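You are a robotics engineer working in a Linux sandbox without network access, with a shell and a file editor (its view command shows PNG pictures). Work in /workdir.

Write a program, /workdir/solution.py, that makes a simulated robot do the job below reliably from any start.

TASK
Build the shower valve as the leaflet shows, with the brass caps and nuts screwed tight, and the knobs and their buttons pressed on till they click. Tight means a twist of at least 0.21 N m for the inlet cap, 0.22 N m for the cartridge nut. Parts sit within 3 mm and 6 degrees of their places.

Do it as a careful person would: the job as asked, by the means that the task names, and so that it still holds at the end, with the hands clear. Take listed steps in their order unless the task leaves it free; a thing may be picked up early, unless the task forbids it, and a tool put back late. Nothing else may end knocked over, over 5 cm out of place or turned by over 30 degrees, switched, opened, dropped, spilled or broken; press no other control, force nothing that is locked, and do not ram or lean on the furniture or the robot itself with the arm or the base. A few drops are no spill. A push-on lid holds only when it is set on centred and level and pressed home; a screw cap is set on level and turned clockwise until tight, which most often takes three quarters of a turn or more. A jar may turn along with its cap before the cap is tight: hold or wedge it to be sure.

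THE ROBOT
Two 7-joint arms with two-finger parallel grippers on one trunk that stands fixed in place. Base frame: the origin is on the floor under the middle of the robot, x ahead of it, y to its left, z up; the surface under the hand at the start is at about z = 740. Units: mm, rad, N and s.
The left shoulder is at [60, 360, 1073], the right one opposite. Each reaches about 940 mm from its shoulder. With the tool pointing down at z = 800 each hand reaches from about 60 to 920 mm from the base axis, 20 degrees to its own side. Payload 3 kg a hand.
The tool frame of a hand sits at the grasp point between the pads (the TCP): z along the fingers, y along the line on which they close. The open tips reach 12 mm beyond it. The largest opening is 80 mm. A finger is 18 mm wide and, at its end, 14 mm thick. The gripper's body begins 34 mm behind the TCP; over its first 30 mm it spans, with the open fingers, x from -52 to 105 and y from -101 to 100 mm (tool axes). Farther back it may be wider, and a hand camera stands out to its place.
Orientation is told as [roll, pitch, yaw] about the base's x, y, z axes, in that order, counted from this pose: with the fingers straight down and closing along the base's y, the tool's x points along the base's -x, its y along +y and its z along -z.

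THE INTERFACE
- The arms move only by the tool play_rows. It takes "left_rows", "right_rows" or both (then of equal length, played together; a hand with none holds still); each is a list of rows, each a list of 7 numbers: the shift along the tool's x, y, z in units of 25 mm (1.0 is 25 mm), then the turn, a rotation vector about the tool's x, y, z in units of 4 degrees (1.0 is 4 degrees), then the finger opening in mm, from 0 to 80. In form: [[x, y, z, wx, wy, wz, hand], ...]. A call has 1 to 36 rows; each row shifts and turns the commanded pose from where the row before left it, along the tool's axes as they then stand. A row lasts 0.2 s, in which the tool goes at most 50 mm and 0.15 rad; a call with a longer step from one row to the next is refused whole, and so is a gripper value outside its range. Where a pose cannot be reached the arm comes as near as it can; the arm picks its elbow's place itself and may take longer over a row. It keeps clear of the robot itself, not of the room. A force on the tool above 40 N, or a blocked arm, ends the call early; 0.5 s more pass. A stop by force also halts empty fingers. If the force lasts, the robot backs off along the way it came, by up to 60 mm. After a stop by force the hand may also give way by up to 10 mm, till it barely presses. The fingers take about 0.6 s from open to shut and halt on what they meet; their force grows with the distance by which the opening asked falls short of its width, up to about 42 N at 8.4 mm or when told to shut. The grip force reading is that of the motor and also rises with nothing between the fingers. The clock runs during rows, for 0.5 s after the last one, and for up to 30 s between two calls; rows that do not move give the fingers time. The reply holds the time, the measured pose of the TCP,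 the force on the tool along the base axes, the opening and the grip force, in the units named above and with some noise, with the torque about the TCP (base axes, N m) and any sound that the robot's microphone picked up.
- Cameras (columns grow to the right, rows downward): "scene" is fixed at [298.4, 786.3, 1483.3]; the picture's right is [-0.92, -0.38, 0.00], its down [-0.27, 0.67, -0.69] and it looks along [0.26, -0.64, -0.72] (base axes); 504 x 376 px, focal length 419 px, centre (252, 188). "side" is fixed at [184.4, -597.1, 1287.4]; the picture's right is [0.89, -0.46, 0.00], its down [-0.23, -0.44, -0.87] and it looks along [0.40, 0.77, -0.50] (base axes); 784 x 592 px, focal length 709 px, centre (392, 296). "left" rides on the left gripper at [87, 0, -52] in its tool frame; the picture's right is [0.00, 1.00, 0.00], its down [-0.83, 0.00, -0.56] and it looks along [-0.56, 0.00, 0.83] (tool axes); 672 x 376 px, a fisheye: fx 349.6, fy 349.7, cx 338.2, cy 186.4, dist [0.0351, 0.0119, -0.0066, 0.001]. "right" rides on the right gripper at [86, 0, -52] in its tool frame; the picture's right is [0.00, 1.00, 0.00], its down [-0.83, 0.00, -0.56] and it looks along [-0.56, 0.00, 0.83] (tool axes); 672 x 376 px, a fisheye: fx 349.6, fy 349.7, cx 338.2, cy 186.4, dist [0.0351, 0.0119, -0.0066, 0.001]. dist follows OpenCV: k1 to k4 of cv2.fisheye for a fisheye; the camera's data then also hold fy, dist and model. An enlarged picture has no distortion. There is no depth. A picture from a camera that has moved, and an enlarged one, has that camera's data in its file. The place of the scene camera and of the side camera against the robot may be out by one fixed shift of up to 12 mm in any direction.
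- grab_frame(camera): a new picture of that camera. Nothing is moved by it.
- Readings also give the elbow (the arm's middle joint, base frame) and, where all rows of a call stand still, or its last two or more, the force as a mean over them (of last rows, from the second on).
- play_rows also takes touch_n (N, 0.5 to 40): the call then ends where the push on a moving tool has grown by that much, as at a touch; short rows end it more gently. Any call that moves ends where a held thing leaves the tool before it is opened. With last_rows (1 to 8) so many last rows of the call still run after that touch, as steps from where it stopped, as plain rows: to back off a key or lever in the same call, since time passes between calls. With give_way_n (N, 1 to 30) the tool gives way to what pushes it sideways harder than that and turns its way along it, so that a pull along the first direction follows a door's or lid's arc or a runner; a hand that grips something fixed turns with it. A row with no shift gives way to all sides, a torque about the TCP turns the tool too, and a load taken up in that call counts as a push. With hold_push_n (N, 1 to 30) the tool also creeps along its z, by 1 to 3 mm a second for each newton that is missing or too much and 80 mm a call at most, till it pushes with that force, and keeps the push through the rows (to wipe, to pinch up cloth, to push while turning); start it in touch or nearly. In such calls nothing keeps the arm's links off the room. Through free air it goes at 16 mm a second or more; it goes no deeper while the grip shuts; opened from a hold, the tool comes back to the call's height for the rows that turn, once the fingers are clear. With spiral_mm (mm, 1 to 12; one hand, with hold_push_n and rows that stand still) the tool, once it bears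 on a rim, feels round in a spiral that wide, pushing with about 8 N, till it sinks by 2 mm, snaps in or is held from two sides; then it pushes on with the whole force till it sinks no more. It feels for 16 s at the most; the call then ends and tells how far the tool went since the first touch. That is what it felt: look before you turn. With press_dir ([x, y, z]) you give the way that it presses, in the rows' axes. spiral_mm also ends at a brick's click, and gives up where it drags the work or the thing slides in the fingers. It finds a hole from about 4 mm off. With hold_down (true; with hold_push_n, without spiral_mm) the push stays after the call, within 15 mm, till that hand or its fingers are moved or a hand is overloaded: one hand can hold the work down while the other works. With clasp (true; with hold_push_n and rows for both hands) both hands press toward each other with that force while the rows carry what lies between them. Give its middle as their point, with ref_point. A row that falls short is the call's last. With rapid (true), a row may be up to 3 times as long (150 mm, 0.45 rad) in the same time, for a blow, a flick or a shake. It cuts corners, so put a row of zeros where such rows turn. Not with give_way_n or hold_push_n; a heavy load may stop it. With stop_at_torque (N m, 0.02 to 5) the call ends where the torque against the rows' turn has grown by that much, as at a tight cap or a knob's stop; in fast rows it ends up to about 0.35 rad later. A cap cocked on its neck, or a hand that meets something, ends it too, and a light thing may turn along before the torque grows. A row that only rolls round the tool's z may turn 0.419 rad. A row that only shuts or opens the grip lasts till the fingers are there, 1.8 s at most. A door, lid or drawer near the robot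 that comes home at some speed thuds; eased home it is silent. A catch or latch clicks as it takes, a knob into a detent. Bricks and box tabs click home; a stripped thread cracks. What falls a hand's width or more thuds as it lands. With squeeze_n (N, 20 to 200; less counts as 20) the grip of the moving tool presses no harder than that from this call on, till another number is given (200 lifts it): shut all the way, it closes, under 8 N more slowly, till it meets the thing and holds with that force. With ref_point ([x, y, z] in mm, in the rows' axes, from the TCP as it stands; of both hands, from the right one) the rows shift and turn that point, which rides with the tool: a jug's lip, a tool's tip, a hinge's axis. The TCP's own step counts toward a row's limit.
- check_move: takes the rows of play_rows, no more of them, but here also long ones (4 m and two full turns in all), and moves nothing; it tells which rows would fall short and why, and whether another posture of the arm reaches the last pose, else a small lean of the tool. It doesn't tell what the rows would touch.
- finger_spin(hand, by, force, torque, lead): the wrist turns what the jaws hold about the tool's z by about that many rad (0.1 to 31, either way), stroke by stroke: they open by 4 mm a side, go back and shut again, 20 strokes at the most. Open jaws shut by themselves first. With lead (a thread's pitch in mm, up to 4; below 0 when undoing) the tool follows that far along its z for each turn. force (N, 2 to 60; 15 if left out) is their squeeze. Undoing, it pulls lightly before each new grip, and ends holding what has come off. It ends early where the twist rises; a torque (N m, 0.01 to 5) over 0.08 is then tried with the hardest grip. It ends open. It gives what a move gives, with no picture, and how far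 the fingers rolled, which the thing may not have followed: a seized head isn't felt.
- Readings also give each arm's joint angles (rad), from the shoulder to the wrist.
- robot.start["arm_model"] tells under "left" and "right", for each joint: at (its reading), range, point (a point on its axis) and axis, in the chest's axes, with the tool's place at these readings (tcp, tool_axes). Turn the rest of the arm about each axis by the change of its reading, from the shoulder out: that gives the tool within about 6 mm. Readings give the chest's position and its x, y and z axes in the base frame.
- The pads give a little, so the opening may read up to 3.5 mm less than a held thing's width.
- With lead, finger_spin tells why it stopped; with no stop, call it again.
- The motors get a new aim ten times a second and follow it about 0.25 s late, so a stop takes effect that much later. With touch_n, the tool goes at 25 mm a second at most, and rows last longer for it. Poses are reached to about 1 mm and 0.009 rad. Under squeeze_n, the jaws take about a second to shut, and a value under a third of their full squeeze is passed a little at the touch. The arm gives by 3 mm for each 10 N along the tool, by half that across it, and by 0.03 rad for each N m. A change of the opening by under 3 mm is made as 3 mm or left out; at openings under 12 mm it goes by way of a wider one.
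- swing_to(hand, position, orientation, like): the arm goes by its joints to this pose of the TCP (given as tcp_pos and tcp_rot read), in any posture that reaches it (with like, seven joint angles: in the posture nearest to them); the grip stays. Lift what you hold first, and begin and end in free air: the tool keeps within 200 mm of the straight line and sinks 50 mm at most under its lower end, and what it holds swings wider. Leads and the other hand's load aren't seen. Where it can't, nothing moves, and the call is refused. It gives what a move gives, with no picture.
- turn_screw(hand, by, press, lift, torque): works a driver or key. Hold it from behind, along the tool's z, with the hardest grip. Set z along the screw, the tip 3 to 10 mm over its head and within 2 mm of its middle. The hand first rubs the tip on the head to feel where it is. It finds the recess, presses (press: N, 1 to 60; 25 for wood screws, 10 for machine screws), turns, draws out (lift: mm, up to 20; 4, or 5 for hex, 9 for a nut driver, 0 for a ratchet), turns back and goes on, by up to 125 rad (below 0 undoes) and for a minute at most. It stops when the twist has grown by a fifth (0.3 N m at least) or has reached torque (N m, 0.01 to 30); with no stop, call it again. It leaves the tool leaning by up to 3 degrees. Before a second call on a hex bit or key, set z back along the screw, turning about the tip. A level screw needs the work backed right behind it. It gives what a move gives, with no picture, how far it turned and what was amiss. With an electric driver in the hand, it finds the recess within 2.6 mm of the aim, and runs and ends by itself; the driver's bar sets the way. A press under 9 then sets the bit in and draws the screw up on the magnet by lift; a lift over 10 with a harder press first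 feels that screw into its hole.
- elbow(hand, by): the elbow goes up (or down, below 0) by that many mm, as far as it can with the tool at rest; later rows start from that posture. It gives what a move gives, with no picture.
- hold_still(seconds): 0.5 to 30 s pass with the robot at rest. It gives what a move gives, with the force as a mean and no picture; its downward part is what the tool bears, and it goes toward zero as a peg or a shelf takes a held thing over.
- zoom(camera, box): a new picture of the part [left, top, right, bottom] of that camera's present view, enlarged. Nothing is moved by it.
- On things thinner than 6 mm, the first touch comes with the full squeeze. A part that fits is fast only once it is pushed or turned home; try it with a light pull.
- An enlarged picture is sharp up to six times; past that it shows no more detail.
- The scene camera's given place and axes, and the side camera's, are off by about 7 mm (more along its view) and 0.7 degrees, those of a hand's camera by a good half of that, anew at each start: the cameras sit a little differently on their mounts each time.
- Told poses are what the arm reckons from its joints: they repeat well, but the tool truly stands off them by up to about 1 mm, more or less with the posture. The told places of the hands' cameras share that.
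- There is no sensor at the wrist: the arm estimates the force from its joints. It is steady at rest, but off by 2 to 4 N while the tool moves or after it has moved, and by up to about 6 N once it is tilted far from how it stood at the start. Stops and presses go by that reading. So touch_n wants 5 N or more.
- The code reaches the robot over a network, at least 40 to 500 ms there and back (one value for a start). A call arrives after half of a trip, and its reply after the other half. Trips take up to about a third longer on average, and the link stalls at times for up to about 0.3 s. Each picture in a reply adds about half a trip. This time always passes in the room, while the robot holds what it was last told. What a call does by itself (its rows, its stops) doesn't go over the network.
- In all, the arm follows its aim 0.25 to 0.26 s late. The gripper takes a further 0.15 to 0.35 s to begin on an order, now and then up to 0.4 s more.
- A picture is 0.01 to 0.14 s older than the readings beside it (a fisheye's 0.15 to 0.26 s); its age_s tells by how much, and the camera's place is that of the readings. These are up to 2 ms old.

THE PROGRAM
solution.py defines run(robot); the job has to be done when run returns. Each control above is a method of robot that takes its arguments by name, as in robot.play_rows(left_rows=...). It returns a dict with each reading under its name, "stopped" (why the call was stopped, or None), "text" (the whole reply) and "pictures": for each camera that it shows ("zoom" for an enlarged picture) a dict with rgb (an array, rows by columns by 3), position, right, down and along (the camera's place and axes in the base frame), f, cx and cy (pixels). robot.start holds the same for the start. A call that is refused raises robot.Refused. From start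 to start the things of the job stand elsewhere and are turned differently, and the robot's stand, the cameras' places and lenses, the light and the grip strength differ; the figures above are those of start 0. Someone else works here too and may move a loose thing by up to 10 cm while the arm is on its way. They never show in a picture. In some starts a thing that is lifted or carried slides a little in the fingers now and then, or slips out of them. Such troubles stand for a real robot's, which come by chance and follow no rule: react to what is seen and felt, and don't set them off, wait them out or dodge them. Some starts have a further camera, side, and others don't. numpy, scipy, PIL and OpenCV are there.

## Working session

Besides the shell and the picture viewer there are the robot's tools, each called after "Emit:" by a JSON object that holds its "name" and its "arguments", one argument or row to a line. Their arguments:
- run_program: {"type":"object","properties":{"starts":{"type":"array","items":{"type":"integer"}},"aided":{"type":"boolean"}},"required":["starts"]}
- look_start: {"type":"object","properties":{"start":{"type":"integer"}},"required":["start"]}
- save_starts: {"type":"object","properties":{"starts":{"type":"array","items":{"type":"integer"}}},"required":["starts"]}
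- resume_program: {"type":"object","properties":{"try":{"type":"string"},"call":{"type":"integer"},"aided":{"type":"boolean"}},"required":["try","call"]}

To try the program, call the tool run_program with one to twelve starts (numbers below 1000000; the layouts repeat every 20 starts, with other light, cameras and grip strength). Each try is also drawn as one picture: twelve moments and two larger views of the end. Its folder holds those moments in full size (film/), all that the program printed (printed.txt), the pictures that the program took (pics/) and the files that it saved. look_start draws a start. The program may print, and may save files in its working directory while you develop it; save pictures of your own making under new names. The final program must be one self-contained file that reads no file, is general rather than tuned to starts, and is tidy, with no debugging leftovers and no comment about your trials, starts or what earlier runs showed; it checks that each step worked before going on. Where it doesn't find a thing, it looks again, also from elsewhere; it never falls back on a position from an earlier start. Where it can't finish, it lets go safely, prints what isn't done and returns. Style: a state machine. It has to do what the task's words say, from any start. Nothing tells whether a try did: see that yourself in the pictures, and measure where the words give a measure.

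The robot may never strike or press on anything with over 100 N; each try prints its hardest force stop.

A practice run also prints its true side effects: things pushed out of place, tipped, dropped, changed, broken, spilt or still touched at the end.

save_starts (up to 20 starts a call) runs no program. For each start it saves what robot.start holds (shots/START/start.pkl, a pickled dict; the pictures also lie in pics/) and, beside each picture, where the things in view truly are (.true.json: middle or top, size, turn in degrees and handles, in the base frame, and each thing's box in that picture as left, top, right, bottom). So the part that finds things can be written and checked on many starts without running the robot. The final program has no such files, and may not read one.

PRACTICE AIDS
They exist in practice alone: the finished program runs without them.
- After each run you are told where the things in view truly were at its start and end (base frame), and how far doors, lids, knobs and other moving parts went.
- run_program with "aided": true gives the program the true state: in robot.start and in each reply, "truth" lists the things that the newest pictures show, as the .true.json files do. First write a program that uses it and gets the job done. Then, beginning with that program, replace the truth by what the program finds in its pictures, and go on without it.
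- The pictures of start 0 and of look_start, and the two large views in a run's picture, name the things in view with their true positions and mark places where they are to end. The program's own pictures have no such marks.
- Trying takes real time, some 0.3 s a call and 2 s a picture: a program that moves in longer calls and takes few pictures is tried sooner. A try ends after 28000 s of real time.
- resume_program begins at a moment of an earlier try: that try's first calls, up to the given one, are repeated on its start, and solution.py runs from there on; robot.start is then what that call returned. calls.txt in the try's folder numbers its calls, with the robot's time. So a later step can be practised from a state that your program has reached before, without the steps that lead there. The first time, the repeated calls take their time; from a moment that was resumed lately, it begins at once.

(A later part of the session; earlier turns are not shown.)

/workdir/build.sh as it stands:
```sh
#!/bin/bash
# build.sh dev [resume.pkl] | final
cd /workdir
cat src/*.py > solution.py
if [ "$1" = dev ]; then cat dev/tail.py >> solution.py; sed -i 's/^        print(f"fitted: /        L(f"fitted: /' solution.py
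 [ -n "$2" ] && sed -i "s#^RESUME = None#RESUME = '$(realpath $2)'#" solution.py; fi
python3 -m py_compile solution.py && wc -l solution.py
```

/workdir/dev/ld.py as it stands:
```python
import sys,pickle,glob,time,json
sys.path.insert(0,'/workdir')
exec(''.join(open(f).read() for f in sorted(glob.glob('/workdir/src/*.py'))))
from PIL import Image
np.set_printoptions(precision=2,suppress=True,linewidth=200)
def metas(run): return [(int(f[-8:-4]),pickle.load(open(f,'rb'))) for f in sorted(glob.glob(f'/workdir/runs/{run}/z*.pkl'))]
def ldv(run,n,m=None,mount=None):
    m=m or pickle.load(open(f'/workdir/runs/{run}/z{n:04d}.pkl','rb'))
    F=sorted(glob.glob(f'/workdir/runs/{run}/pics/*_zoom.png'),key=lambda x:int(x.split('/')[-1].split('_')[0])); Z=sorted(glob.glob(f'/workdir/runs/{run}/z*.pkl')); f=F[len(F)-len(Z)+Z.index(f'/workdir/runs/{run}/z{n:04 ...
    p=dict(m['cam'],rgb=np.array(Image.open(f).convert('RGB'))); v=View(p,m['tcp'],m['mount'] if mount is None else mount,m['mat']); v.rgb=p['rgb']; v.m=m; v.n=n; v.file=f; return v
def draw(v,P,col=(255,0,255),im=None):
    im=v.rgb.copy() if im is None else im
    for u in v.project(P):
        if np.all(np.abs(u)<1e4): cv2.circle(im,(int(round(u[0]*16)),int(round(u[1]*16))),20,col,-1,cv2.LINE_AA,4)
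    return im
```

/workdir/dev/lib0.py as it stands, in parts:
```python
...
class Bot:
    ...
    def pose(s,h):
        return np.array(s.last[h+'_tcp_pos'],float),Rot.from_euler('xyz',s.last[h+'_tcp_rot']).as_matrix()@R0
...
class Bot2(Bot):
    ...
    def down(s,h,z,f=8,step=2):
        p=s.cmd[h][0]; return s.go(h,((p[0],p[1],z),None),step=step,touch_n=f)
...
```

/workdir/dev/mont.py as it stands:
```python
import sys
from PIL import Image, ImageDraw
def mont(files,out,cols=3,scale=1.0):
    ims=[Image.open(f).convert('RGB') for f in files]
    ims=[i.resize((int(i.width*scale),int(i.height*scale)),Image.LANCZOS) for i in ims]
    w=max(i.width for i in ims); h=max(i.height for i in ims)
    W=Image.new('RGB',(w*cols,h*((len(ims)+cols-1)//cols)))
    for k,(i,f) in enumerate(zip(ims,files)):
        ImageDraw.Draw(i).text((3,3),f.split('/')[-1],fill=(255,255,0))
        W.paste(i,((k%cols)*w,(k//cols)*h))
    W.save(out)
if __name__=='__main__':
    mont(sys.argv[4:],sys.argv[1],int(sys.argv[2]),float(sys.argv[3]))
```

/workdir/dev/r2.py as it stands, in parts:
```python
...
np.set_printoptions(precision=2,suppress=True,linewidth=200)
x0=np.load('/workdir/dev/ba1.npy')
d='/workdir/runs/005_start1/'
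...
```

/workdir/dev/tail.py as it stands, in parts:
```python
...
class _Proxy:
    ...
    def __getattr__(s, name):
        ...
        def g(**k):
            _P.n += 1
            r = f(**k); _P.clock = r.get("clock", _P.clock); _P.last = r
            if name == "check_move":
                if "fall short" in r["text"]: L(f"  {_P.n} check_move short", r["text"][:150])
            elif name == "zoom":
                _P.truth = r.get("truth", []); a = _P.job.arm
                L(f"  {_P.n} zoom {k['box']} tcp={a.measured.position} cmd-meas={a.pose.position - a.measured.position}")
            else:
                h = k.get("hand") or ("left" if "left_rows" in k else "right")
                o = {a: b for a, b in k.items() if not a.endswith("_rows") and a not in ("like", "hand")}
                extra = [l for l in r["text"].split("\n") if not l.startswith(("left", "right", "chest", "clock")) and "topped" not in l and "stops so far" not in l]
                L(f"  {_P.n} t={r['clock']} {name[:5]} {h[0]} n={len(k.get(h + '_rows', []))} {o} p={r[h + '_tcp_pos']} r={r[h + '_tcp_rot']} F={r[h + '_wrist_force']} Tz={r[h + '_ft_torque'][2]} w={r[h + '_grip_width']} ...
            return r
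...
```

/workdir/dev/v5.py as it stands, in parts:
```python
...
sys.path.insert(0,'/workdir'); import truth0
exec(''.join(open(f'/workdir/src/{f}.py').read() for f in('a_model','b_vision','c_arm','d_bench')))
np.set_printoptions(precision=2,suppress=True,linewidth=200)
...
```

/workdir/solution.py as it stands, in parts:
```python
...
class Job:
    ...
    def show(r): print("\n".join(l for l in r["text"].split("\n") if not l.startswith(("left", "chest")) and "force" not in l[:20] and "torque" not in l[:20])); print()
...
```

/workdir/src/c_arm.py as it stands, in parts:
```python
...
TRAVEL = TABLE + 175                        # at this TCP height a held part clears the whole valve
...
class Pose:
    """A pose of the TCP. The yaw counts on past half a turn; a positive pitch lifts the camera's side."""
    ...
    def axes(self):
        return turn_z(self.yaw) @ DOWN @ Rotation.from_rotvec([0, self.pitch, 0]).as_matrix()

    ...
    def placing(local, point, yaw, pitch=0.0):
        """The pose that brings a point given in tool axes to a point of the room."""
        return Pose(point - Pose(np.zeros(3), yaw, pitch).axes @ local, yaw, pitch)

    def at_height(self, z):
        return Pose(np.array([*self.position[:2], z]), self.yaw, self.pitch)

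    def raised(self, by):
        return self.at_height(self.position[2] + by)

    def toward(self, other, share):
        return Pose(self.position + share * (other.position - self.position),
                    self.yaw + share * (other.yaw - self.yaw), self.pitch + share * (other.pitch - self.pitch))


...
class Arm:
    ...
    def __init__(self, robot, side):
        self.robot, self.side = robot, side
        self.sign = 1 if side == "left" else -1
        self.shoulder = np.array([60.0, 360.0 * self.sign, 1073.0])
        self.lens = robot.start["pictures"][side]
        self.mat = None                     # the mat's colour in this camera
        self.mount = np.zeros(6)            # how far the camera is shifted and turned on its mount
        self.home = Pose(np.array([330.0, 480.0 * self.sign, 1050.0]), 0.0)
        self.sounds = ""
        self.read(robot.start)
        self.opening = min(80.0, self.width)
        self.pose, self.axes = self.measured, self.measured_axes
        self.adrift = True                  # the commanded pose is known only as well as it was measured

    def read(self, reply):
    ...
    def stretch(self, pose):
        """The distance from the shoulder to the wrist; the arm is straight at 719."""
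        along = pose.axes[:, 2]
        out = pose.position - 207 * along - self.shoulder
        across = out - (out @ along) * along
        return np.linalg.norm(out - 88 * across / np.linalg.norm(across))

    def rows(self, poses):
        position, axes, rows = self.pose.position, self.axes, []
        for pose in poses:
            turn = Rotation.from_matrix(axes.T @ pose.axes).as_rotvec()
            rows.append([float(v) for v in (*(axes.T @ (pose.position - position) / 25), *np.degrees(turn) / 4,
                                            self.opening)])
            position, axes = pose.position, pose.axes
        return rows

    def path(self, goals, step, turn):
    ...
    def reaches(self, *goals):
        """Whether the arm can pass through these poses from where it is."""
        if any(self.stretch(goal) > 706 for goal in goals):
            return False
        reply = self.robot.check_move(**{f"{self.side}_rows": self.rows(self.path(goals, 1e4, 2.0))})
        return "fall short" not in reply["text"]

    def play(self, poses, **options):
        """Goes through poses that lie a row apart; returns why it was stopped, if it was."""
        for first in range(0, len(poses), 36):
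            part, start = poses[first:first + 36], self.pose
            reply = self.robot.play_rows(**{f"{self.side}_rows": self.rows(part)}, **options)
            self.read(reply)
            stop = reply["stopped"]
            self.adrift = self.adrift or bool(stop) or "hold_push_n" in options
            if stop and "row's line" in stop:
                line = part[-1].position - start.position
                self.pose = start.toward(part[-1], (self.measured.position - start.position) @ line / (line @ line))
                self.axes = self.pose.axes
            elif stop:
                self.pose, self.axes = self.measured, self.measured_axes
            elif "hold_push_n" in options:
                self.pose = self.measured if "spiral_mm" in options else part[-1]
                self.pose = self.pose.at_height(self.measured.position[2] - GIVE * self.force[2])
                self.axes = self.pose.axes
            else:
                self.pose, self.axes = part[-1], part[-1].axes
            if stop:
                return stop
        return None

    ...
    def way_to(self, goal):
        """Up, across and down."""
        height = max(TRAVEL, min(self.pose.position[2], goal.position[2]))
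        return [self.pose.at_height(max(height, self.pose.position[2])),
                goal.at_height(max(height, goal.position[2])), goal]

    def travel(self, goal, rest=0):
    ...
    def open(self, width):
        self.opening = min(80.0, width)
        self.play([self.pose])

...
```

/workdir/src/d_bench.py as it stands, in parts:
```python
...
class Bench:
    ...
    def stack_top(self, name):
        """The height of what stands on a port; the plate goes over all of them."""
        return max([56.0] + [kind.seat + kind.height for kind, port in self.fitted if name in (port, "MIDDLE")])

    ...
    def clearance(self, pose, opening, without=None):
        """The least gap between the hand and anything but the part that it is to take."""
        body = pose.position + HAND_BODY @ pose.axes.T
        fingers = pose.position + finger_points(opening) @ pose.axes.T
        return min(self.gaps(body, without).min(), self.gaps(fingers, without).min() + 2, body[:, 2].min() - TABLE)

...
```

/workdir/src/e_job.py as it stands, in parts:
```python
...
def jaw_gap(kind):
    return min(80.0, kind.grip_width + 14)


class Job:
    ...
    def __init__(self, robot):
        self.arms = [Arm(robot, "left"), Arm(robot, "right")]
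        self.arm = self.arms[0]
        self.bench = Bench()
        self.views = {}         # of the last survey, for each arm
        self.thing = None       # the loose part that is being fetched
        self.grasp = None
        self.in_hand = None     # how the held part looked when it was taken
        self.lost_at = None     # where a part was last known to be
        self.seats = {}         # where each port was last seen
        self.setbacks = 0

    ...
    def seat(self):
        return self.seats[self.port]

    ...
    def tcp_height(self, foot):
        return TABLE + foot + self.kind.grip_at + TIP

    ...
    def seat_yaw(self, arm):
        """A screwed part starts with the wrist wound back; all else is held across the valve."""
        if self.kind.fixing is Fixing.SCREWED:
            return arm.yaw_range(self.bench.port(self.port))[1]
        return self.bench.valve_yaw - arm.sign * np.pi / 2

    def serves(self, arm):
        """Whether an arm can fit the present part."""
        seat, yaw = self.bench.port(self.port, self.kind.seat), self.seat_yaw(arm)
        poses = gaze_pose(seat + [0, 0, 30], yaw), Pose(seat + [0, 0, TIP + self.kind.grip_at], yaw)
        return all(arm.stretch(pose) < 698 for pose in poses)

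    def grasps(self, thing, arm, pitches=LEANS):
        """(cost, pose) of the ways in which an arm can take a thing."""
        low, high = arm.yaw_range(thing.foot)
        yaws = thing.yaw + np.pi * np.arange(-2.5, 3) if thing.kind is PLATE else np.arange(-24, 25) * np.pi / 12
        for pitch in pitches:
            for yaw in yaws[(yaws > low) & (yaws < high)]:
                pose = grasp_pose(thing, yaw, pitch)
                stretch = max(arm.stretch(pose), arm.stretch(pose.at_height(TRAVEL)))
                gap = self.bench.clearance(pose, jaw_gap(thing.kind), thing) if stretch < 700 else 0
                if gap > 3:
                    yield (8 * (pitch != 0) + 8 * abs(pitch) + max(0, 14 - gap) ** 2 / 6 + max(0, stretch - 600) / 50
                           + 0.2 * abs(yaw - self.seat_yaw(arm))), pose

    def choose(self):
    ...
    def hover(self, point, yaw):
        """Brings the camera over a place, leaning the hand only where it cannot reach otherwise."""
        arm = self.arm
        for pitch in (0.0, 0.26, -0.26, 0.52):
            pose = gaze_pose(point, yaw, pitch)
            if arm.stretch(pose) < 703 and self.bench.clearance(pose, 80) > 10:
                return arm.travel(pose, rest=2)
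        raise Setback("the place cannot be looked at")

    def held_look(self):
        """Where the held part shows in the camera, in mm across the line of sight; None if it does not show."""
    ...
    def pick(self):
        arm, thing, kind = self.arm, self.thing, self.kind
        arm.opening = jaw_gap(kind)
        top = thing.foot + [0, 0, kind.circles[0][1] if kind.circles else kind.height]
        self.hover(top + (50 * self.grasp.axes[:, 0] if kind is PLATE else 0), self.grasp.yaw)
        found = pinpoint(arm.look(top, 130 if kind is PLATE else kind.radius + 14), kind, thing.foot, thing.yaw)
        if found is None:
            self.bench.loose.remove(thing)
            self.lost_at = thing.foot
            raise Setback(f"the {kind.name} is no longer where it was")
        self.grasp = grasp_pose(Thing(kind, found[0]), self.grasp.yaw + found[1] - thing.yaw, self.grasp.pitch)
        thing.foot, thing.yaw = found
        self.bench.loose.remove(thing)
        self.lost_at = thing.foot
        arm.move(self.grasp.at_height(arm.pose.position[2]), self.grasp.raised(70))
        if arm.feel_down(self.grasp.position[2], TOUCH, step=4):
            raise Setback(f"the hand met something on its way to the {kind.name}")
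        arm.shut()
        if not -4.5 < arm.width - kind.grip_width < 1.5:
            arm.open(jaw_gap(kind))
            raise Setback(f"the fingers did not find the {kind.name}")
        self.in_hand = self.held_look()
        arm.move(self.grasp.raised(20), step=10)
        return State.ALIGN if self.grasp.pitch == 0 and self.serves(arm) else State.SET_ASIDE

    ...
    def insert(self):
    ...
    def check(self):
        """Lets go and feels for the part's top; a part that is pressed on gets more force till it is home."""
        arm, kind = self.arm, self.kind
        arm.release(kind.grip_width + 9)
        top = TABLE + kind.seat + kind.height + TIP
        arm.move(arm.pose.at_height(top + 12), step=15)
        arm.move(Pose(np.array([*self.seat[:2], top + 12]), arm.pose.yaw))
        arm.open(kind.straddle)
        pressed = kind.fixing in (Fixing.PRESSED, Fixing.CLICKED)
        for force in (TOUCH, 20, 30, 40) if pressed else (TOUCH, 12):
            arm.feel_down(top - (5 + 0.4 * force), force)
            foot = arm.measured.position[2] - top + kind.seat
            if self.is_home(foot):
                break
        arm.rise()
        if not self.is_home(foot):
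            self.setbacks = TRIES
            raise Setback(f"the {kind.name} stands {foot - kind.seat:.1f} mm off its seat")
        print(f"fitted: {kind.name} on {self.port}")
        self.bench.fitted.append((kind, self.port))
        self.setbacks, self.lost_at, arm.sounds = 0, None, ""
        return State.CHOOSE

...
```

```bash
cd /workdir && cat > dev/ed.py <<'E'
def sub(f,a,b,n=1):
    f={'A':'a_model','B':'b_vision','C':'c_arm','D':'d_bench','J':'e_job'}.get(f,f); f=f if '/' in f else f'/workdir/src/{f}.py'
    s=open(f).read(); assert s.count(a)>=1,(f,a); assert n==0 or s.count(a)==1,('many',f,a); open(f,'w').write(s.replace(a,b))
E
python3 - <<'E'
import sys; sys.path.insert(0,'/workdir/dev')
from ed import sub
sub('C','np.array([330.0, 480.0 * self.sign, 1050.0])','np.array([370.0, 530.0 * self.sign, 1050.0])')
sub('C','''        """The distance from the shoulder to the wrist; the arm is straight at 719."""''','''        """The distance from the shoulder to the wrist; the arm is folded at 213 and straight at 719."""''')
sub('C','''    def rows(self, poses):''','''    def leeway(self, *poses):
        """How far the arm stays from being folded or straight at these poses."""
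        return min(min(self.stretch(pose) - 220, 706 - self.stretch(pose)) for pose in poses)

    def rows(self, poses):''')
sub('C','''        if any(self.stretch(goal) > 706 for goal in goals):''','''        if self.leeway(*goals[1:]) < 0:''')
sub('C','''            stop = reply["stopped"]
''','''            stop = reply["stopped"] or ("out of reach" if "out of reach" in reply["text"] else None)
''')
sub('C','''        """Up, across and down."""
        height = max(TRAVEL, min(self.pose.position[2], goal.position[2]))
        return [self.pose.at_height(max(height, self.pose.position[2])),
                goal.at_height(max(height, goal.position[2])), goal]
''','''        """Up, across and down; the way across bends round the shoulder."""
        start, end = (pose.at_height(max(TRAVEL, pose.position[2])) for pose in (self.pose, goal))
        middle = min((start.toward(end, share) for share in np.linspace(0.2, 0.8, 7)), key=self.stretch)
        out = (middle.position - self.shoulder) * [1, 1, 0]
        bend = max(0.0, min(260.0, self.stretch(start), self.stretch(end)) - self.stretch(middle))
        return [start, replace(middle, position=middle.position + 1.2 * bend * out / np.linalg.norm(out)), end, goal]
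''')
sub('J','''        return all(arm.stretch(pose) < 698 for pose in poses)''','''        return arm.leeway(*poses) > 8''')
sub('J','''                stretch = max(arm.stretch(pose), arm.stretch(pose.at_height(TRAVEL)))
                gap = self.bench.clearance(pose, jaw_gap(thing.kind), thing) if stretch < 700 else 0
                if gap > 3:
                    yield (8 * (pitch != 0) + 8 * abs(pitch) + max(0, 14 - gap) ** 2 / 6 + max(0, stretch - 600) / 50
                           + 0.2 * abs(yaw - self.seat_yaw(arm))), pose
''','''                leeway = arm.leeway(pose, pose.raised(100), pose.at_height(TRAVEL))
                gap = self.bench.clearance(pose, jaw_gap(thing.kind), thing) if leeway > 6 else 0
                if gap > 3:
                    failures = sum(other is arm and failed.pitch == pitch and abs(failed.yaw - yaw) < 0.6
                                   for other, failed in self.failed_grasps)
                    yield (8 * (pitch != 0) + 8 * abs(pitch) + max(0, 14 - gap) ** 2 / 6 + max(0, 100 - leeway) / 50
                           + 0.2 * abs(yaw - self.seat_yaw(arm)) + 4 * failures), pose
''')
sub('J','''        self.in_hand = None ''','''        self.failed_grasps = []
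        self.in_hand = None ''')
sub('J','''            if arm.stretch(pose) < 703 and self.bench.clearance(pose, 80) > 10:''','''            if arm.leeway(pose, pose.at_height(TRAVEL)) > 3 and self.bench.clearance(pose, 80) > 10:''')
sub('J','''        arm.opening = jaw_gap(kind)
        top =''','''        arm.opening = jaw_gap(kind)
        self.failed_grasps.append((arm, self.grasp))
        top =''')
sub('J','''        self.in_hand = self.held_look()
''','''        self.failed_grasps.pop()
        self.in_hand = self.held_look()
''')
sub('J','''        self.setbacks, self.lost_at, arm.sounds = 0, None, ""''','''        self.setbacks, self.lost_at, self.failed_grasps, arm.sounds = 0, None, [], ""''')
sub('/workdir/dev/tail.py','''if not l.startswith(("left", "right", "chest", "clock")) and''','''if (not l.startswith(("left", "right", "chest", "clock")) or "out of reach" in l) and''')
E
ls runs/027_start1/s0*; ./build.sh dev runs/027_start1/s0107.pkl
```

```text
runs/027_start1/s0004.pkl
runs/027_start1/s0025.pkl
runs/027_start1/s0045.pkl
runs/027_start1/s0059.pkl
runs/027_start1/s0083.pkl
runs/027_start1/s0107.pkl
runs/027_start1/s0116.pkl
runs/027_start1/s0126.pkl
runs/027_start1/s0134.pkl
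runs/027_start1/s0144.pkl
runs/027_start1/s0152.pkl
runs/027_start1/s0162.pkl
runs/027_start1/s0170.pkl
runs/027_start1/s0180.pkl
runs/027_start1/s0188.pkl
runs/027_start1/s0198.pkl
runs/027_start1/s0206.pkl
runs/027_start1/s0216.pkl
runs/027_start1/s0224.pkl
runs/027_start1/s0234.pkl
runs/027_start1/s0242.pkl
runs/027_start1/s0252.pkl
runs/027_start1/s0260.pkl
runs/027_start1/s0270.pkl
1288 solution.py
```

Emit:
{"name": "resume_program", "arguments": {
  "try": "027_start1",
  "call": 695,
  "aided": true
}}

```text
start 1: the program ran to its end; ended at 1159 s after 57 calls; force stops 0; side effects: none; picture: runs/029_start1/film.png
truly, at the start (base frame, mm): check valve middle [552.0, 359.0, 750.0], turned -109.0 degrees; gauze strainer middle [419.0, 411.0, 747.0], turned 30.0 degrees; check valve middle [417.0, -254.0, 750.0], turned 114.0 degrees; gauze strainer middle [582.0, -144.0, 747.0], turned -61.0 degrees; thermostat cartridge middle [634.0, -177.0, 772.0], turned 103.0 degrees; chrome sleeve middle [427.0, 205.0, 760.0], turned 53.0 degrees; flow cartridge middle [624.0, 37.0, 772.0], turned 92.0 degrees; chrome sleeve middle [469.0, -358.0, 760.0], turned -172.0 degrees; trim plate middle [615.0, 200.0, 754.0], turned -90.0 degrees; stop ring middle [346.0, -245.0, 745.0], turned -19.0 degrees; inlet cap middle [358.0, 130.0, 753.0], turned 93.0 degrees; inlet cap middle [355.0, -57.0, 753.0], turned -169.0 degrees; cartridge nut middle [340.0, 0.0, 748.0], turned 6.0 degrees; black knob middle [526.0, 163.0, 753.0], turned -6.0 degrees; red knob button middle [347.0, -322.0, 748.0], turned -130.0 degrees; cartridge nut middle [578.0, -212.0, 748.0], turned -107.0 degrees
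truly, at the end (base frame, mm): thermostat cartridge middle [480.0, 36.0, 804.0], turned 107.0 degrees; chrome sleeve middle [480.0, 37.0, 800.0], turned 53.0 degrees; flow cartridge middle [481.0, -36.0, 804.0], turned 99.0 degrees; chrome sleeve middle [480.0, -36.0, 800.0], turned -172.0 degrees; trim plate middle [481.0, 1.0, 813.0], turned -90.0 degrees; stop ring middle [480.0, 36.0, 825.0], turned -21.0 degrees; inlet cap middle [480.0, 98.0, 796.0], turned 116.0 degrees; inlet cap middle [480.0, -98.0, 796.0], turned -168.0 degrees; black knob middle [480.0, 36.0, 834.0], turned -141.0 degrees; red knob button middle [480.0, 36.0, 848.0], turned -129.0 degrees; chrome knob middle [480.0, -36.0, 834.0], turned 134.0 degrees; blue knob button middle [480.0, -36.0, 848.0], turned 107.0 degrees
fitted 18 calls 57 clock 1158.6
```

```bash
cd /workdir && sed 's/array(//g; s/  */ /g' runs/029_start1/log.txt | cut -c1-190 | grep -v "zoom\|swing" | sed -n 5,70p
```

```text
 red knob button left [ 347.4 -321.6 740. ] yaw -1.57 pitch 0.00 gap 54 cpu 0.4
PICK 16 call 6
 7 t=1085.2 play_ l n=13 {} p=[347.2, -362.7, 896.0] r=[-0.004, 0.0, -1.572] F=[0.4, 1.0, 1.3] Tz=0.09 w=38.0 g=0.1 q7=-0.236 
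 match [0.16 0.14 0. ] 1.0
 pinpoint red knob button ([ 347.56, -321.46, 740. ]), 0.0) truth-found ([-0.56, -0.54, 0.5 ]), 0, -130.0, [740.0, 755.0])
 9 t=1086.5 play_ l n=3 {} p=[347.5, -321.3, 829.9] r=[-0.004, 0.0, -1.574] F=[-1.2, 1.2, 1.4] Tz=0.11 w=38.0 g=0.2 q7=-0.209 
 10 t=1090.7 play_ l n=18 {'touch_n': 7.0} p=[347.8, -321.5, 759.2] r=[-0.004, 0.0, -1.574] F=[-1.0, 0.8, 0.5] Tz=0.17 w=38.0 g=0.0 q7=-0.202 
 11 t=1092.1 play_ l n=1 {'squeeze_n': 200} p=[347.8, -321.5, 759.4] r=[-0.004, 0.0, -1.574] F=[-1.0, 0.7, 0.9] Tz=0.16 w=22.5 g=27.1 q7=-0.202 
 held red knob button [0.09 0.44] truth-exp ([ 0.25, -0.5 , 0.8 ]), 0, -130.0, [740.0, 755.0])
 13 t=1093.2 play_ l n=2 {} p=[347.6, -321.6, 779.6] r=[-0.003, 0.0, -1.572] F=[0.8, 0.8, 0.3] Tz=0.03 w=22.5 g=26.9 q7=-0.204 
ALIGN 16 call 13
 14 t=1097.0 play_ l n=16 {} p=[479.8, -5.3, 983.2] r=[-0.003, 0.0, -1.572] F=[-0.4, -0.2, 0.8] Tz=0.06 w=22.5 g=26.7 q7=-0.803 
 held red knob button [0.04 0.44] truth-exp ([ 0.24, -0.7 , -0. ]), 0, -130.0, [964.0, 979.0])
 match [0.03 0.55 0. ] 0.9791666666666666
INSERT 16 call 16
 17 t=1099.1 play_ l n=6 {} p=[480.1, 37.0, 870.5] r=[-0.003, 0.0, -1.574] F=[0.4, -0.4, 0.6] Tz=0.06 w=22.4 g=27.3 q7=-0.785 
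 18 t=1100.9 play_ l n=7 {'touch_n': 7.0} p=[479.7, 36.5, 864.3] r=[-0.004, 0.0, -1.572] F=[-1.2, 1.5, 0.8] Tz=0.14 w=22.4 g=27.2 q7=-0.778 row 6 (left hand): TOUCH 
 19 t=1102.6 play_ l n=4 {'hold_push_n': 10, 'spiral_mm': 3} p=[479.8, 36.2, 860.5] r=[-0.002, -0.001, -1.574] F=[-0.6, 1.3, 4.3] Tz=0.04 w=22.4 g=26.7 q7=-0.771 row 4 (left hand): it sank a
 20 t=1103.9 play_ l n=2 {'touch_n': 7.0} p=[479.8, 36.2, 860.5] r=[-0.002, 0.0, -1.574] F=[-0.7, 1.7, 4.0] Tz=0.04 w=22.4 g=27.1 q7=-0.771 row 2 (left hand): TOUCH 
PRESS 16 call 20
 21 t=1106.1 play_ l n=8 {'hold_push_n': 14} p=[479.9, 36.2, 860.5] r=[-0.002, 0.0, -1.574] F=[-4.2, 3.9, 13.8] Tz=0.06 w=22.4 g=26.8 q7=-0.771 
 22 t=1108.2 play_ l n=8 {'hold_push_n': 24} p=[479.9, 36.2, 860.5] r=[0.003, -0.003, -1.574] F=[-5.1, 5.3, 25.6] Tz=0.04 w=22.4 g=26.9 q7=-0.77 
 23 t=1110.4 play_ l n=8 {'hold_push_n': 30} p=[479.8, 36.2, 860.5] r=[0.005, -0.005, -1.576] F=[-4.3, 4.5, 29.8] Tz=0.03 w=22.4 g=26.8 q7=-0.77 
CHECK 16 call 23
 24 t=1111.2 play_ l n=1 {} p=[479.7, 36.2, 860.5] r=[0.007, -0.007, -1.576] F=[2.6, -0.7, 9.2] Tz=0.03 w=22.4 g=26.8 q7=-0.771 
 25 t=1112.6 play_ l n=1 {} p=[479.7, 36.2, 860.4] r=[0.004, -0.005, -1.576] F=[0.4, 2.0, 3.0] Tz=0.14 w=32.4 g=0.0 q7=-0.771 
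 26 t=1113.6 play_ l n=2 {} p=[478.4, 38.4, 876.2] r=[0.004, -0.005, -1.576] F=[1.1, 0.7, 0.6] Tz=0.03 w=32.4 g=0.0 q7=-0.794 
 27 t=1114.3 play_ l n=1 {} p=[479.6, 36.7, 876.7] r=[0.004, -0.005, -1.576] F=[-0.6, 0.9, 0.9] Tz=0.04 w=32.4 g=0.1 q7=-0.792 
 28 t=1115.7 play_ l n=1 {} p=[480.4, 37.4, 876.6] r=[0.004, -0.005, -1.576] F=[-0.5, -0.1, 1.3] Tz=0.05 w=0.0 g=19.3 q7=-0.794 
 29 t=1117.6 play_ l n=10 {'touch_n': 7.0} p=[480.3, 36.4, 867.8] r=[0.004, -0.005, -1.576] F=[0.3, 1.9, 2.7] Tz=0.19 w=0.0 g=19.1 q7=-0.782 row 6 (left hand): TOUCH 
 30 t=1118.5 play_ l n=2 {} p=[480.2, 36.9, 915.4] r=[0.004, -0.005, -1.576] F=[0.4, 0.8, 0.4] Tz=0.04 w=0.0 g=19.4 q7=-0.836 
fitted: red knob button on TEMP
CHOOSE 17 call 31
 blue knob button left [494.08 232.56 740. ] yaw -1.57 pitch 0.00 gap 39 cpu 0.6
PICK 17 call 32
 33 t=1122.5 play_ l n=8 {} p=[493.6, 190.9, 896.6] r=[-0.002, -0.001, -1.571] F=[-0.1, 1.7, 1.8] Tz=0.16 w=38.0 g=0.0 q7=-1.176 
 match [0.21 0.14 0. ] 1.0
 pinpoint blue knob button ([494.29, 232.7 , 740. ]), 0.0) truth-found ([-0.29, 0.3 , 0.5 ]), 0, 107.0, [740.0, 755.0])
 35 t=1123.9 play_ l n=3 {} p=[493.9, 232.7, 830.3] r=[-0.002, -0.001, -1.571] F=[-0.6, 1.0, 1.2] Tz=0.1 w=38.0 g=0.1 q7=-1.192 
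 36 t=1128.1 play_ l n=18 {'touch_n': 7.0} p=[494.4, 232.3, 759.2] r=[-0.002, -0.001, -1.571] F=[0.2, 0.2, 1.7] Tz=0.18 w=38.0 g=0.0 q7=-1.101 
 37 t=1129.2 play_ l n=1 {'squeeze_n': 200} p=[494.4, 232.3, 759.6] r=[-0.002, -0.001, -1.571] F=[-0.3, 0.3, 1.8] Tz=0.23 w=22.4 g=27.0 q7=-1.101 
 held blue knob button [ 0.09 -0.02] truth-exp ([0.62, 0.71, 0.6 ]), 0, 107.0, [740.0, 755.0])
 39 t=1130.4 play_ l n=2 {} p=[494.0, 232.5, 779.4] r=[-0.002, -0.001, -1.571] F=[0.3, 1.2, 0.2] Tz=0.05 w=22.4 g=27.4 q7=-1.121 
ALIGN 17 call 39
 40 t=1134.0 play_ l n=15 {} p=[479.7, -77.9, 982.8] r=[-0.002, -0.001, -1.571] F=[-0.1, 0.8, 0.4] Tz=0.07 w=22.4 g=26.7 q7=-0.648 
 held blue knob button [ 0.04 -0.02] truth-exp ([0.32, 0.91, 0.4 ]), 0, 107.0, [963.0, 978.0])
 match [-0.14 0.38 0. ] 0.9513888888888888
INSERT 17 call 42
 43 t=1136.1 play_ l n=6 {} p=[479.7, -36.0, 869.6] r=[-0.002, -0.001, -1.571] F=[-1.1, -0.7, 1.4] Tz=0.06 w=22.4 g=27.0 q7=-0.628 
 44 t=1138.3 play_ l n=7 {'touch_n': 7.0} p=[479.9, -36.6, 860.5] r=[-0.002, -0.001, -1.571] F=[-0.6, -0.7, 0.2] Tz=0.2 w=22.4 g=26.7 q7=-0.618 row 7 (left hand): TOUCH ['heard: snap']
PRESS 17 call 44
 45 t=1140.5 play_ l n=8 {'hold_push_n': 14} p=[480.0, -36.7, 860.5] r=[-0.002, -0.001, -1.569] F=[-4.8, 2.9, 12.1] Tz=0.19 w=22.4 g=26.9 q7=-0.618 
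 46 t=1142.6 play_ l n=8 {'hold_push_n': 24} p=[479.9, -36.7, 860.4] r=[0.002, -0.003, -1.569] F=[-5.7, 4.7, 23.4] Tz=0.2 w=22.4 g=27.2 q7=-0.616 
 47 t=1144.8 play_ l n=8 {'hold_push_n': 30} p=[479.9, -36.7, 860.3] r=[0.002, -0.005, -1.571] F=[-5.0, 4.4, 28.5] Tz=0.19 w=22.4 g=26.7 q7=-0.616 
CHECK 17 call 47
 48 t=1145.6 play_ l n=1 {} p=[479.9, -36.7, 860.4] r=[0.002, -0.005, -1.569] F=[-1.3, 0.1, 11.6] Tz=0.12 w=22.4 g=26.8 q7=-0.616 
 49 t=1147.2 play_ l n=1 {} p=[479.9, -36.6, 860.4] r=[0.002, -0.005, -1.569] F=[-1.3, 1.3, 1.1] Tz=0.14 w=32.4 g=0.2 q7=-0.616 
 50 t=1148.3 play_ l n=2 {} p=[478.2, -34.5, 874.8] r=[-0.003, -0.002, -1.571] F=[0.5, 0.3, 1.6] Tz=-0.09 w=32.4 g=0.0 q7=-0.634 
 51 t=1149.0 play_ l n=1 {} p=[480.0, -36.1, 874.6] r=[-0.003, 0.0, -1.571] F=[0.2, 0.9, 1.3] Tz=0.01 w=32.4 g=0.1 q7=-0.634 
 52 t=1150.4 play_ l n=1 {} p=[480.0, -36.2, 874.5] r=[-0.003, 0.0, -1.571] F=[0.3, 1.0, 1.2] Tz=0.02 w=0.0 g=18.2 q7=-0.634 
 53 t=1152.1 play_ l n=10 {'touch_n': 7.0} p=[480.5, -36.3, 867.9] r=[-0.003, 0.0, -1.571] F=[-0.7, 1.4, 2.5] Tz=0.16 w=0.0 g=18.7 q7=-0.627 row 5 (left hand): TOUCH 
 54 t=1153.1 play_ l n=2 {} p=[480.5, -36.3, 914.8] r=[-0.003, -0.002, -1.571] F=[0.2, -0.8, 0.2] Tz=0.05 w=0.0 g=18.6 q7=-0.672 
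fitted: blue knob button on FLOW
CHOOSE 18 call 55
FINISH 18 call 55
 56 t=1154.6 play_ l n=1 {} p=[479.7, -35.7, 915.0] r=[-0.003, 0.0, -1.571] F=[0.0, 0.4, 0.1] Tz=0.08 w=0.0 g=18.8 q7=-0.672 
```

```bash
cd /workdir && grep -h "held" runs/025_start1/log.txt runs/025_start2/log.txt | sed 's/array(//g; s/  */ /g' | cut -c1-60 | paste - - | head -32; cat > dev/h1.py <<'E'
from ld import *
from mont import mont
run=sys.argv[1]; M=metas(run); ims=[]
for (n,m),(n0,m0) in zip(M[1:],M):
    if m['state']=='pick' and m['tcp'][2]<800 and m['step'] in map(int,sys.argv[2:]):
        v=ldv(run,n,m); ims.append(cv2.resize(v.rgb,(300,300)))
while len(ims)%4: ims.append(ims[0]*0)
Image.fromarray(np.vstack([np.hstack(ims[i:i+4]) for i in range(0,len(ims),4)])).save('/workdir/pics/a.png')
E
cd dev && python3 h1.py 025_start2 0 2 4 5 6 8 10 11
```

```text
 held check valve [0.04 1.29] truth-exp ([ 0.4 , -0.47, 1.7 	 held check valve [0.04 1.44] truth-exp ([0.1 , 0.33, 1. ]),
 held check valve [ 0.09 -1.31] truth-exp ([-0.06, 0.11, -1.	 held check valve [ 0.09 -1.26] truth-exp ([ 0.27, 0. , -1.4
 152 t=195.3 play_ r n=4 {'hold_push_n': 10, 'spiral_mm': 3}	 held gauze strainer [0.15 0.88] truth-exp ([ 0.42, -0. , 0.
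 held gauze strainer [0.04 0.94] truth-exp ([-0.08, -0.1 , 0	 held gauze strainer [ 0.04 -1.02] truth-exp ([-0.33, 0.59, 
 held gauze strainer [ 0.09 -1.02] truth-exp ([ 0. , 0.48, -	 held inlet cap [0.04 0.64] truth-exp ([ 1.19, 1.29, -0.1 ])
 held inlet cap [0.04 0.64] truth-exp ([ 0.47, 1.11, -0.2 ])	 held inlet cap [-0.56 0.95] truth-exp ([0.92, 1.26, 1.7 ]),
 held inlet cap [0.78 1.02] truth-exp ([1.32, 0.8 , 0.8 ]), 	 held inlet cap [0.24 0.34] truth-exp ([-0.17, 0.69, -0.3 ])
 held inlet cap [0.26 0.44] truth-exp ([0.68, 0.73, 0.7 ]), 	 held thermostat cartridge [0.15 0.74] truth-exp ([0.42, 0.5
 held thermostat cartridge [0.15 0.74] truth-exp ([ 0.5 , -0	 held flow cartridge [0.15 0.74] truth-exp ([-0.5, 0.1, 0.2]
 held flow cartridge [0.15 0.74] truth-exp ([0. , 0.4, 0.4])	 held cartridge nut [0.15 0.58] truth-exp ([-0.12, 0.62, 0.8
 held cartridge nut [-0.08 0.65] truth-exp ([-0.35, 0.52, 0.	 held cartridge nut [0.15 0.09] truth-exp ([0.52, 0.08, 0.4 
 held cartridge nut [0.04 0.15] truth-exp ([-0.14, -0.11, 0.	 held chrome sleeve [0.09 0.24] truth-exp ([ 0.08, 0.88, -0.
 held chrome sleeve [0.09 0.24] truth-exp ([ 0.18, 1.08, -0.	 held chrome sleeve [ 0.04 -0.21] truth-exp ([-0.42, -0.5 , 
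 held chrome sleeve [ 0.04 -0.21] truth-exp ([ 0.08, -0.82, 	 held trim plate [ 0.15 -1.52] truth-exp ([ 0.59, 0.11, -0.6
 held trim plate [ 0.12 -1.26] truth-exp ([-0.11, -0.09, -1.	 held trim plate [ 0.69 -4.22] truth-exp ([-0.01, 4.61, -4.4
 held trim plate None truth-exp ([ 0.69, 4.72, -5. ]), 2, -9	 held trim plate [ 0.01 -1.05] truth-exp ([ 0.1 , -0.89, 0.3
 held trim plate [ 0.04 -0.91] truth-exp ([-0. , -0.29, 0.3 	 held trim plate [-0.02 -0.61] truth-exp ([-0.1 , 0.12, 0.3 
 held trim plate [ 0.04 -0.61] truth-exp ([-0.3 , -0.08, -0.	 held trim plate [ 0.04 -0.71] truth-exp ([-0.11, 0.1 , 0.6 
 held trim plate [ 0.08 -0.66] truth-exp ([-0.2, 0.5, 0.6]),	 held trim plate [ 0.09 -0.46] truth-exp ([0.19, 0.1 , 0.6 ]
 held trim plate [ 0.09 -0.46] truth-exp ([0.09, 0.9 , 0.1 ]	 held trim plate [ 0.41 -0.06] truth-exp ([ 0.39, -0.02, 1.3
 held trim plate [0.12 0.29] truth-exp ([-0.41, 0.38, 0.6 ])	 held trim plate [ 0.29 -0.96] truth-exp ([-0.12, -0.73, 0.7
 held trim plate [ 0.24 -0.94] truth-exp ([ 0.18, -0.42, 0.3	 held check valve [-0.26 0.89] truth-exp ([0.22, 1.05, 1. ])
 held check valve [-0.16 0.85] truth-exp ([0.21, 0.79, 0.4 ]	 131 t=171.7 play_ l n=4 {'hold_push_n': 10, 'spiral_mm': 3}
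 held check valve [ 0.08 -0.91] truth-exp ([ 0.37, -2.06, -0	 held check valve [ 0.09 -0.86] truth-exp ([ 0.47, -1.74, -0
 held gauze strainer [-0.12 -0.26] truth-exp ([-0.1 , 1.32, 	 held gauze strainer [-0.09 -0.28] truth-exp ([ 0.7 , 1.72, 
 held gauze strainer [0.04 1.14] truth-exp ([-0. , -0.26, 1.	 held gauze strainer [0.09 1.18] truth-exp ([ 0.5 , -0.16, 0
 held inlet cap [-0.11 0.29] truth-exp ([ 1.18, 1.49, -1.3 ]	 held inlet cap [-0.12 0.24] truth-exp ([ 1. , 2.05, -0.6 ])
 held inlet cap [-0.14 0.46] truth-exp ([-0.02, -0.3 , 0.3 ]	 held inlet cap [0.21 0.29] truth-exp ([ 0.15, -0.56, -0.7 ]
 held thermostat cartridge [0.09 0.74] truth-exp ([0.13, 0.3	 held thermostat cartridge [0.04 0.79] truth-exp ([-0.1 , -0
 held flow cartridge [0.09 0.74] truth-exp ([ 0.42, -0.99, 0	 held flow cartridge [0.09 0.74] truth-exp ([ 0.82, -0.4 , 0
 held cartridge nut [-0.12 0.68] truth-exp ([0.4, 2. , 0. ])	 held cartridge nut [-0.12 0.65] truth-exp ([ 0.48, 1.51, -1
 held cartridge nut [0.16 0.12] truth-exp ([ 0.43, -0.68, 0.	 held cartridge nut [0.05 0.18] truth-exp ([ 0.81, -0.25, -0
```

View /workdir/pics/a.png

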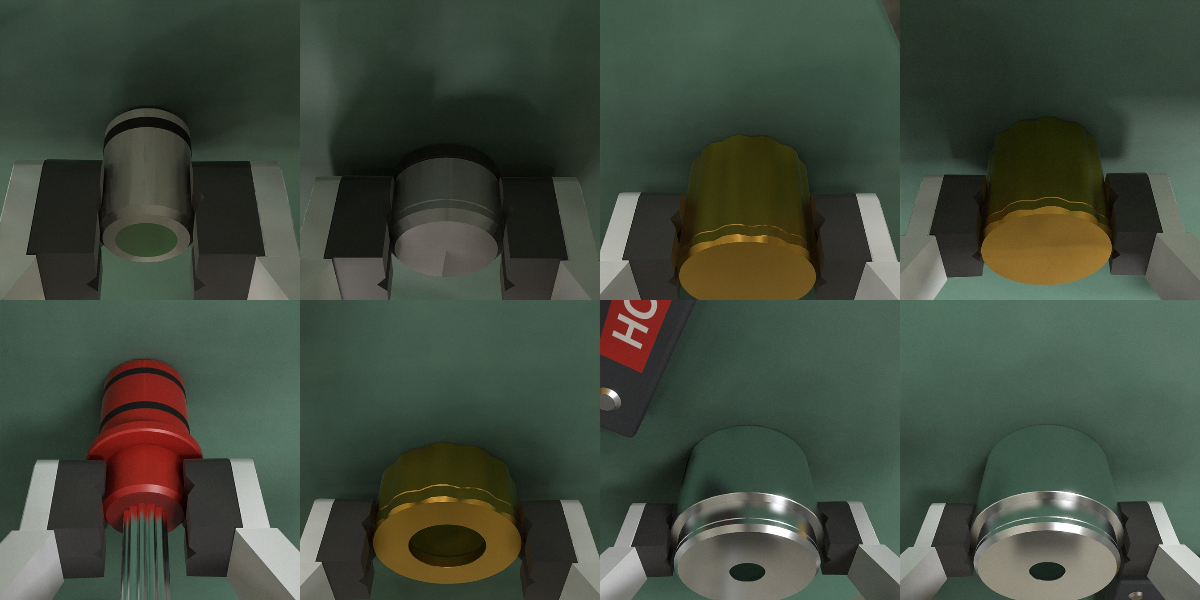

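```bash
cd /workdir && python3 - <<'E'
import sys; sys.path.insert(0,'/workdir/dev')
from ed import sub
sub('J','''        """Where the held part shows in the camera, in mm across the line of sight; None if it does not show."""''','''        """How far down the camera's picture the held part shows, in mm; None if it does not show."""''')
sub('J','''        return (shift @ view.axes)[:2] if fit > 0.25 else None''','''        return shift @ view.axes[:, 1] if fit > 0.25 else None''')
sub('J','''np.linalg.norm(now - self.in_hand) > 0.8''','''abs(now - self.in_hand) > 0.8''')
sub('J','''        self.failed_grasps.pop()
''','''        self.failed_grasps.pop()
        across = self.grasp.axes[:, 1]
        self.grasp = replace(self.grasp, position=arm.measured.position)
        thing.foot = thing.foot + across * (across @ (self.grasp.position - thing.foot))
''')
sub('J','''        arm, kind = self.arm, self.kind
        hold = self.grasp.axes.T @ (self.thing.foot - self.grasp.position)
''','''        arm, kind = self.arm, self.kind
''')
sub('J','Pose.placing(hold, spot,','Pose.placing(self.hold, spot,')
sub('J','''    def missing(self):''','''    @property
    def hold(self):
        """The foot of the held part in tool axes."""
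        return self.grasp.axes.T @ (self.thing.foot - self.grasp.position)

    def missing(self):''')
sub('J','''        above = Pose(np.array([*self.seat[:2], self.tcp_height(self.bench.stack_top(self.port) + 4)]), self.seat_yaw(arm))
''','''        above = Pose.placing(self.hold, self.seat, self.seat_yaw(arm))
        above = above.at_height(self.tcp_height(self.bench.stack_top(self.port) + 4))
''')
E
./build.sh dev
```

```text
1296 solution.py
```

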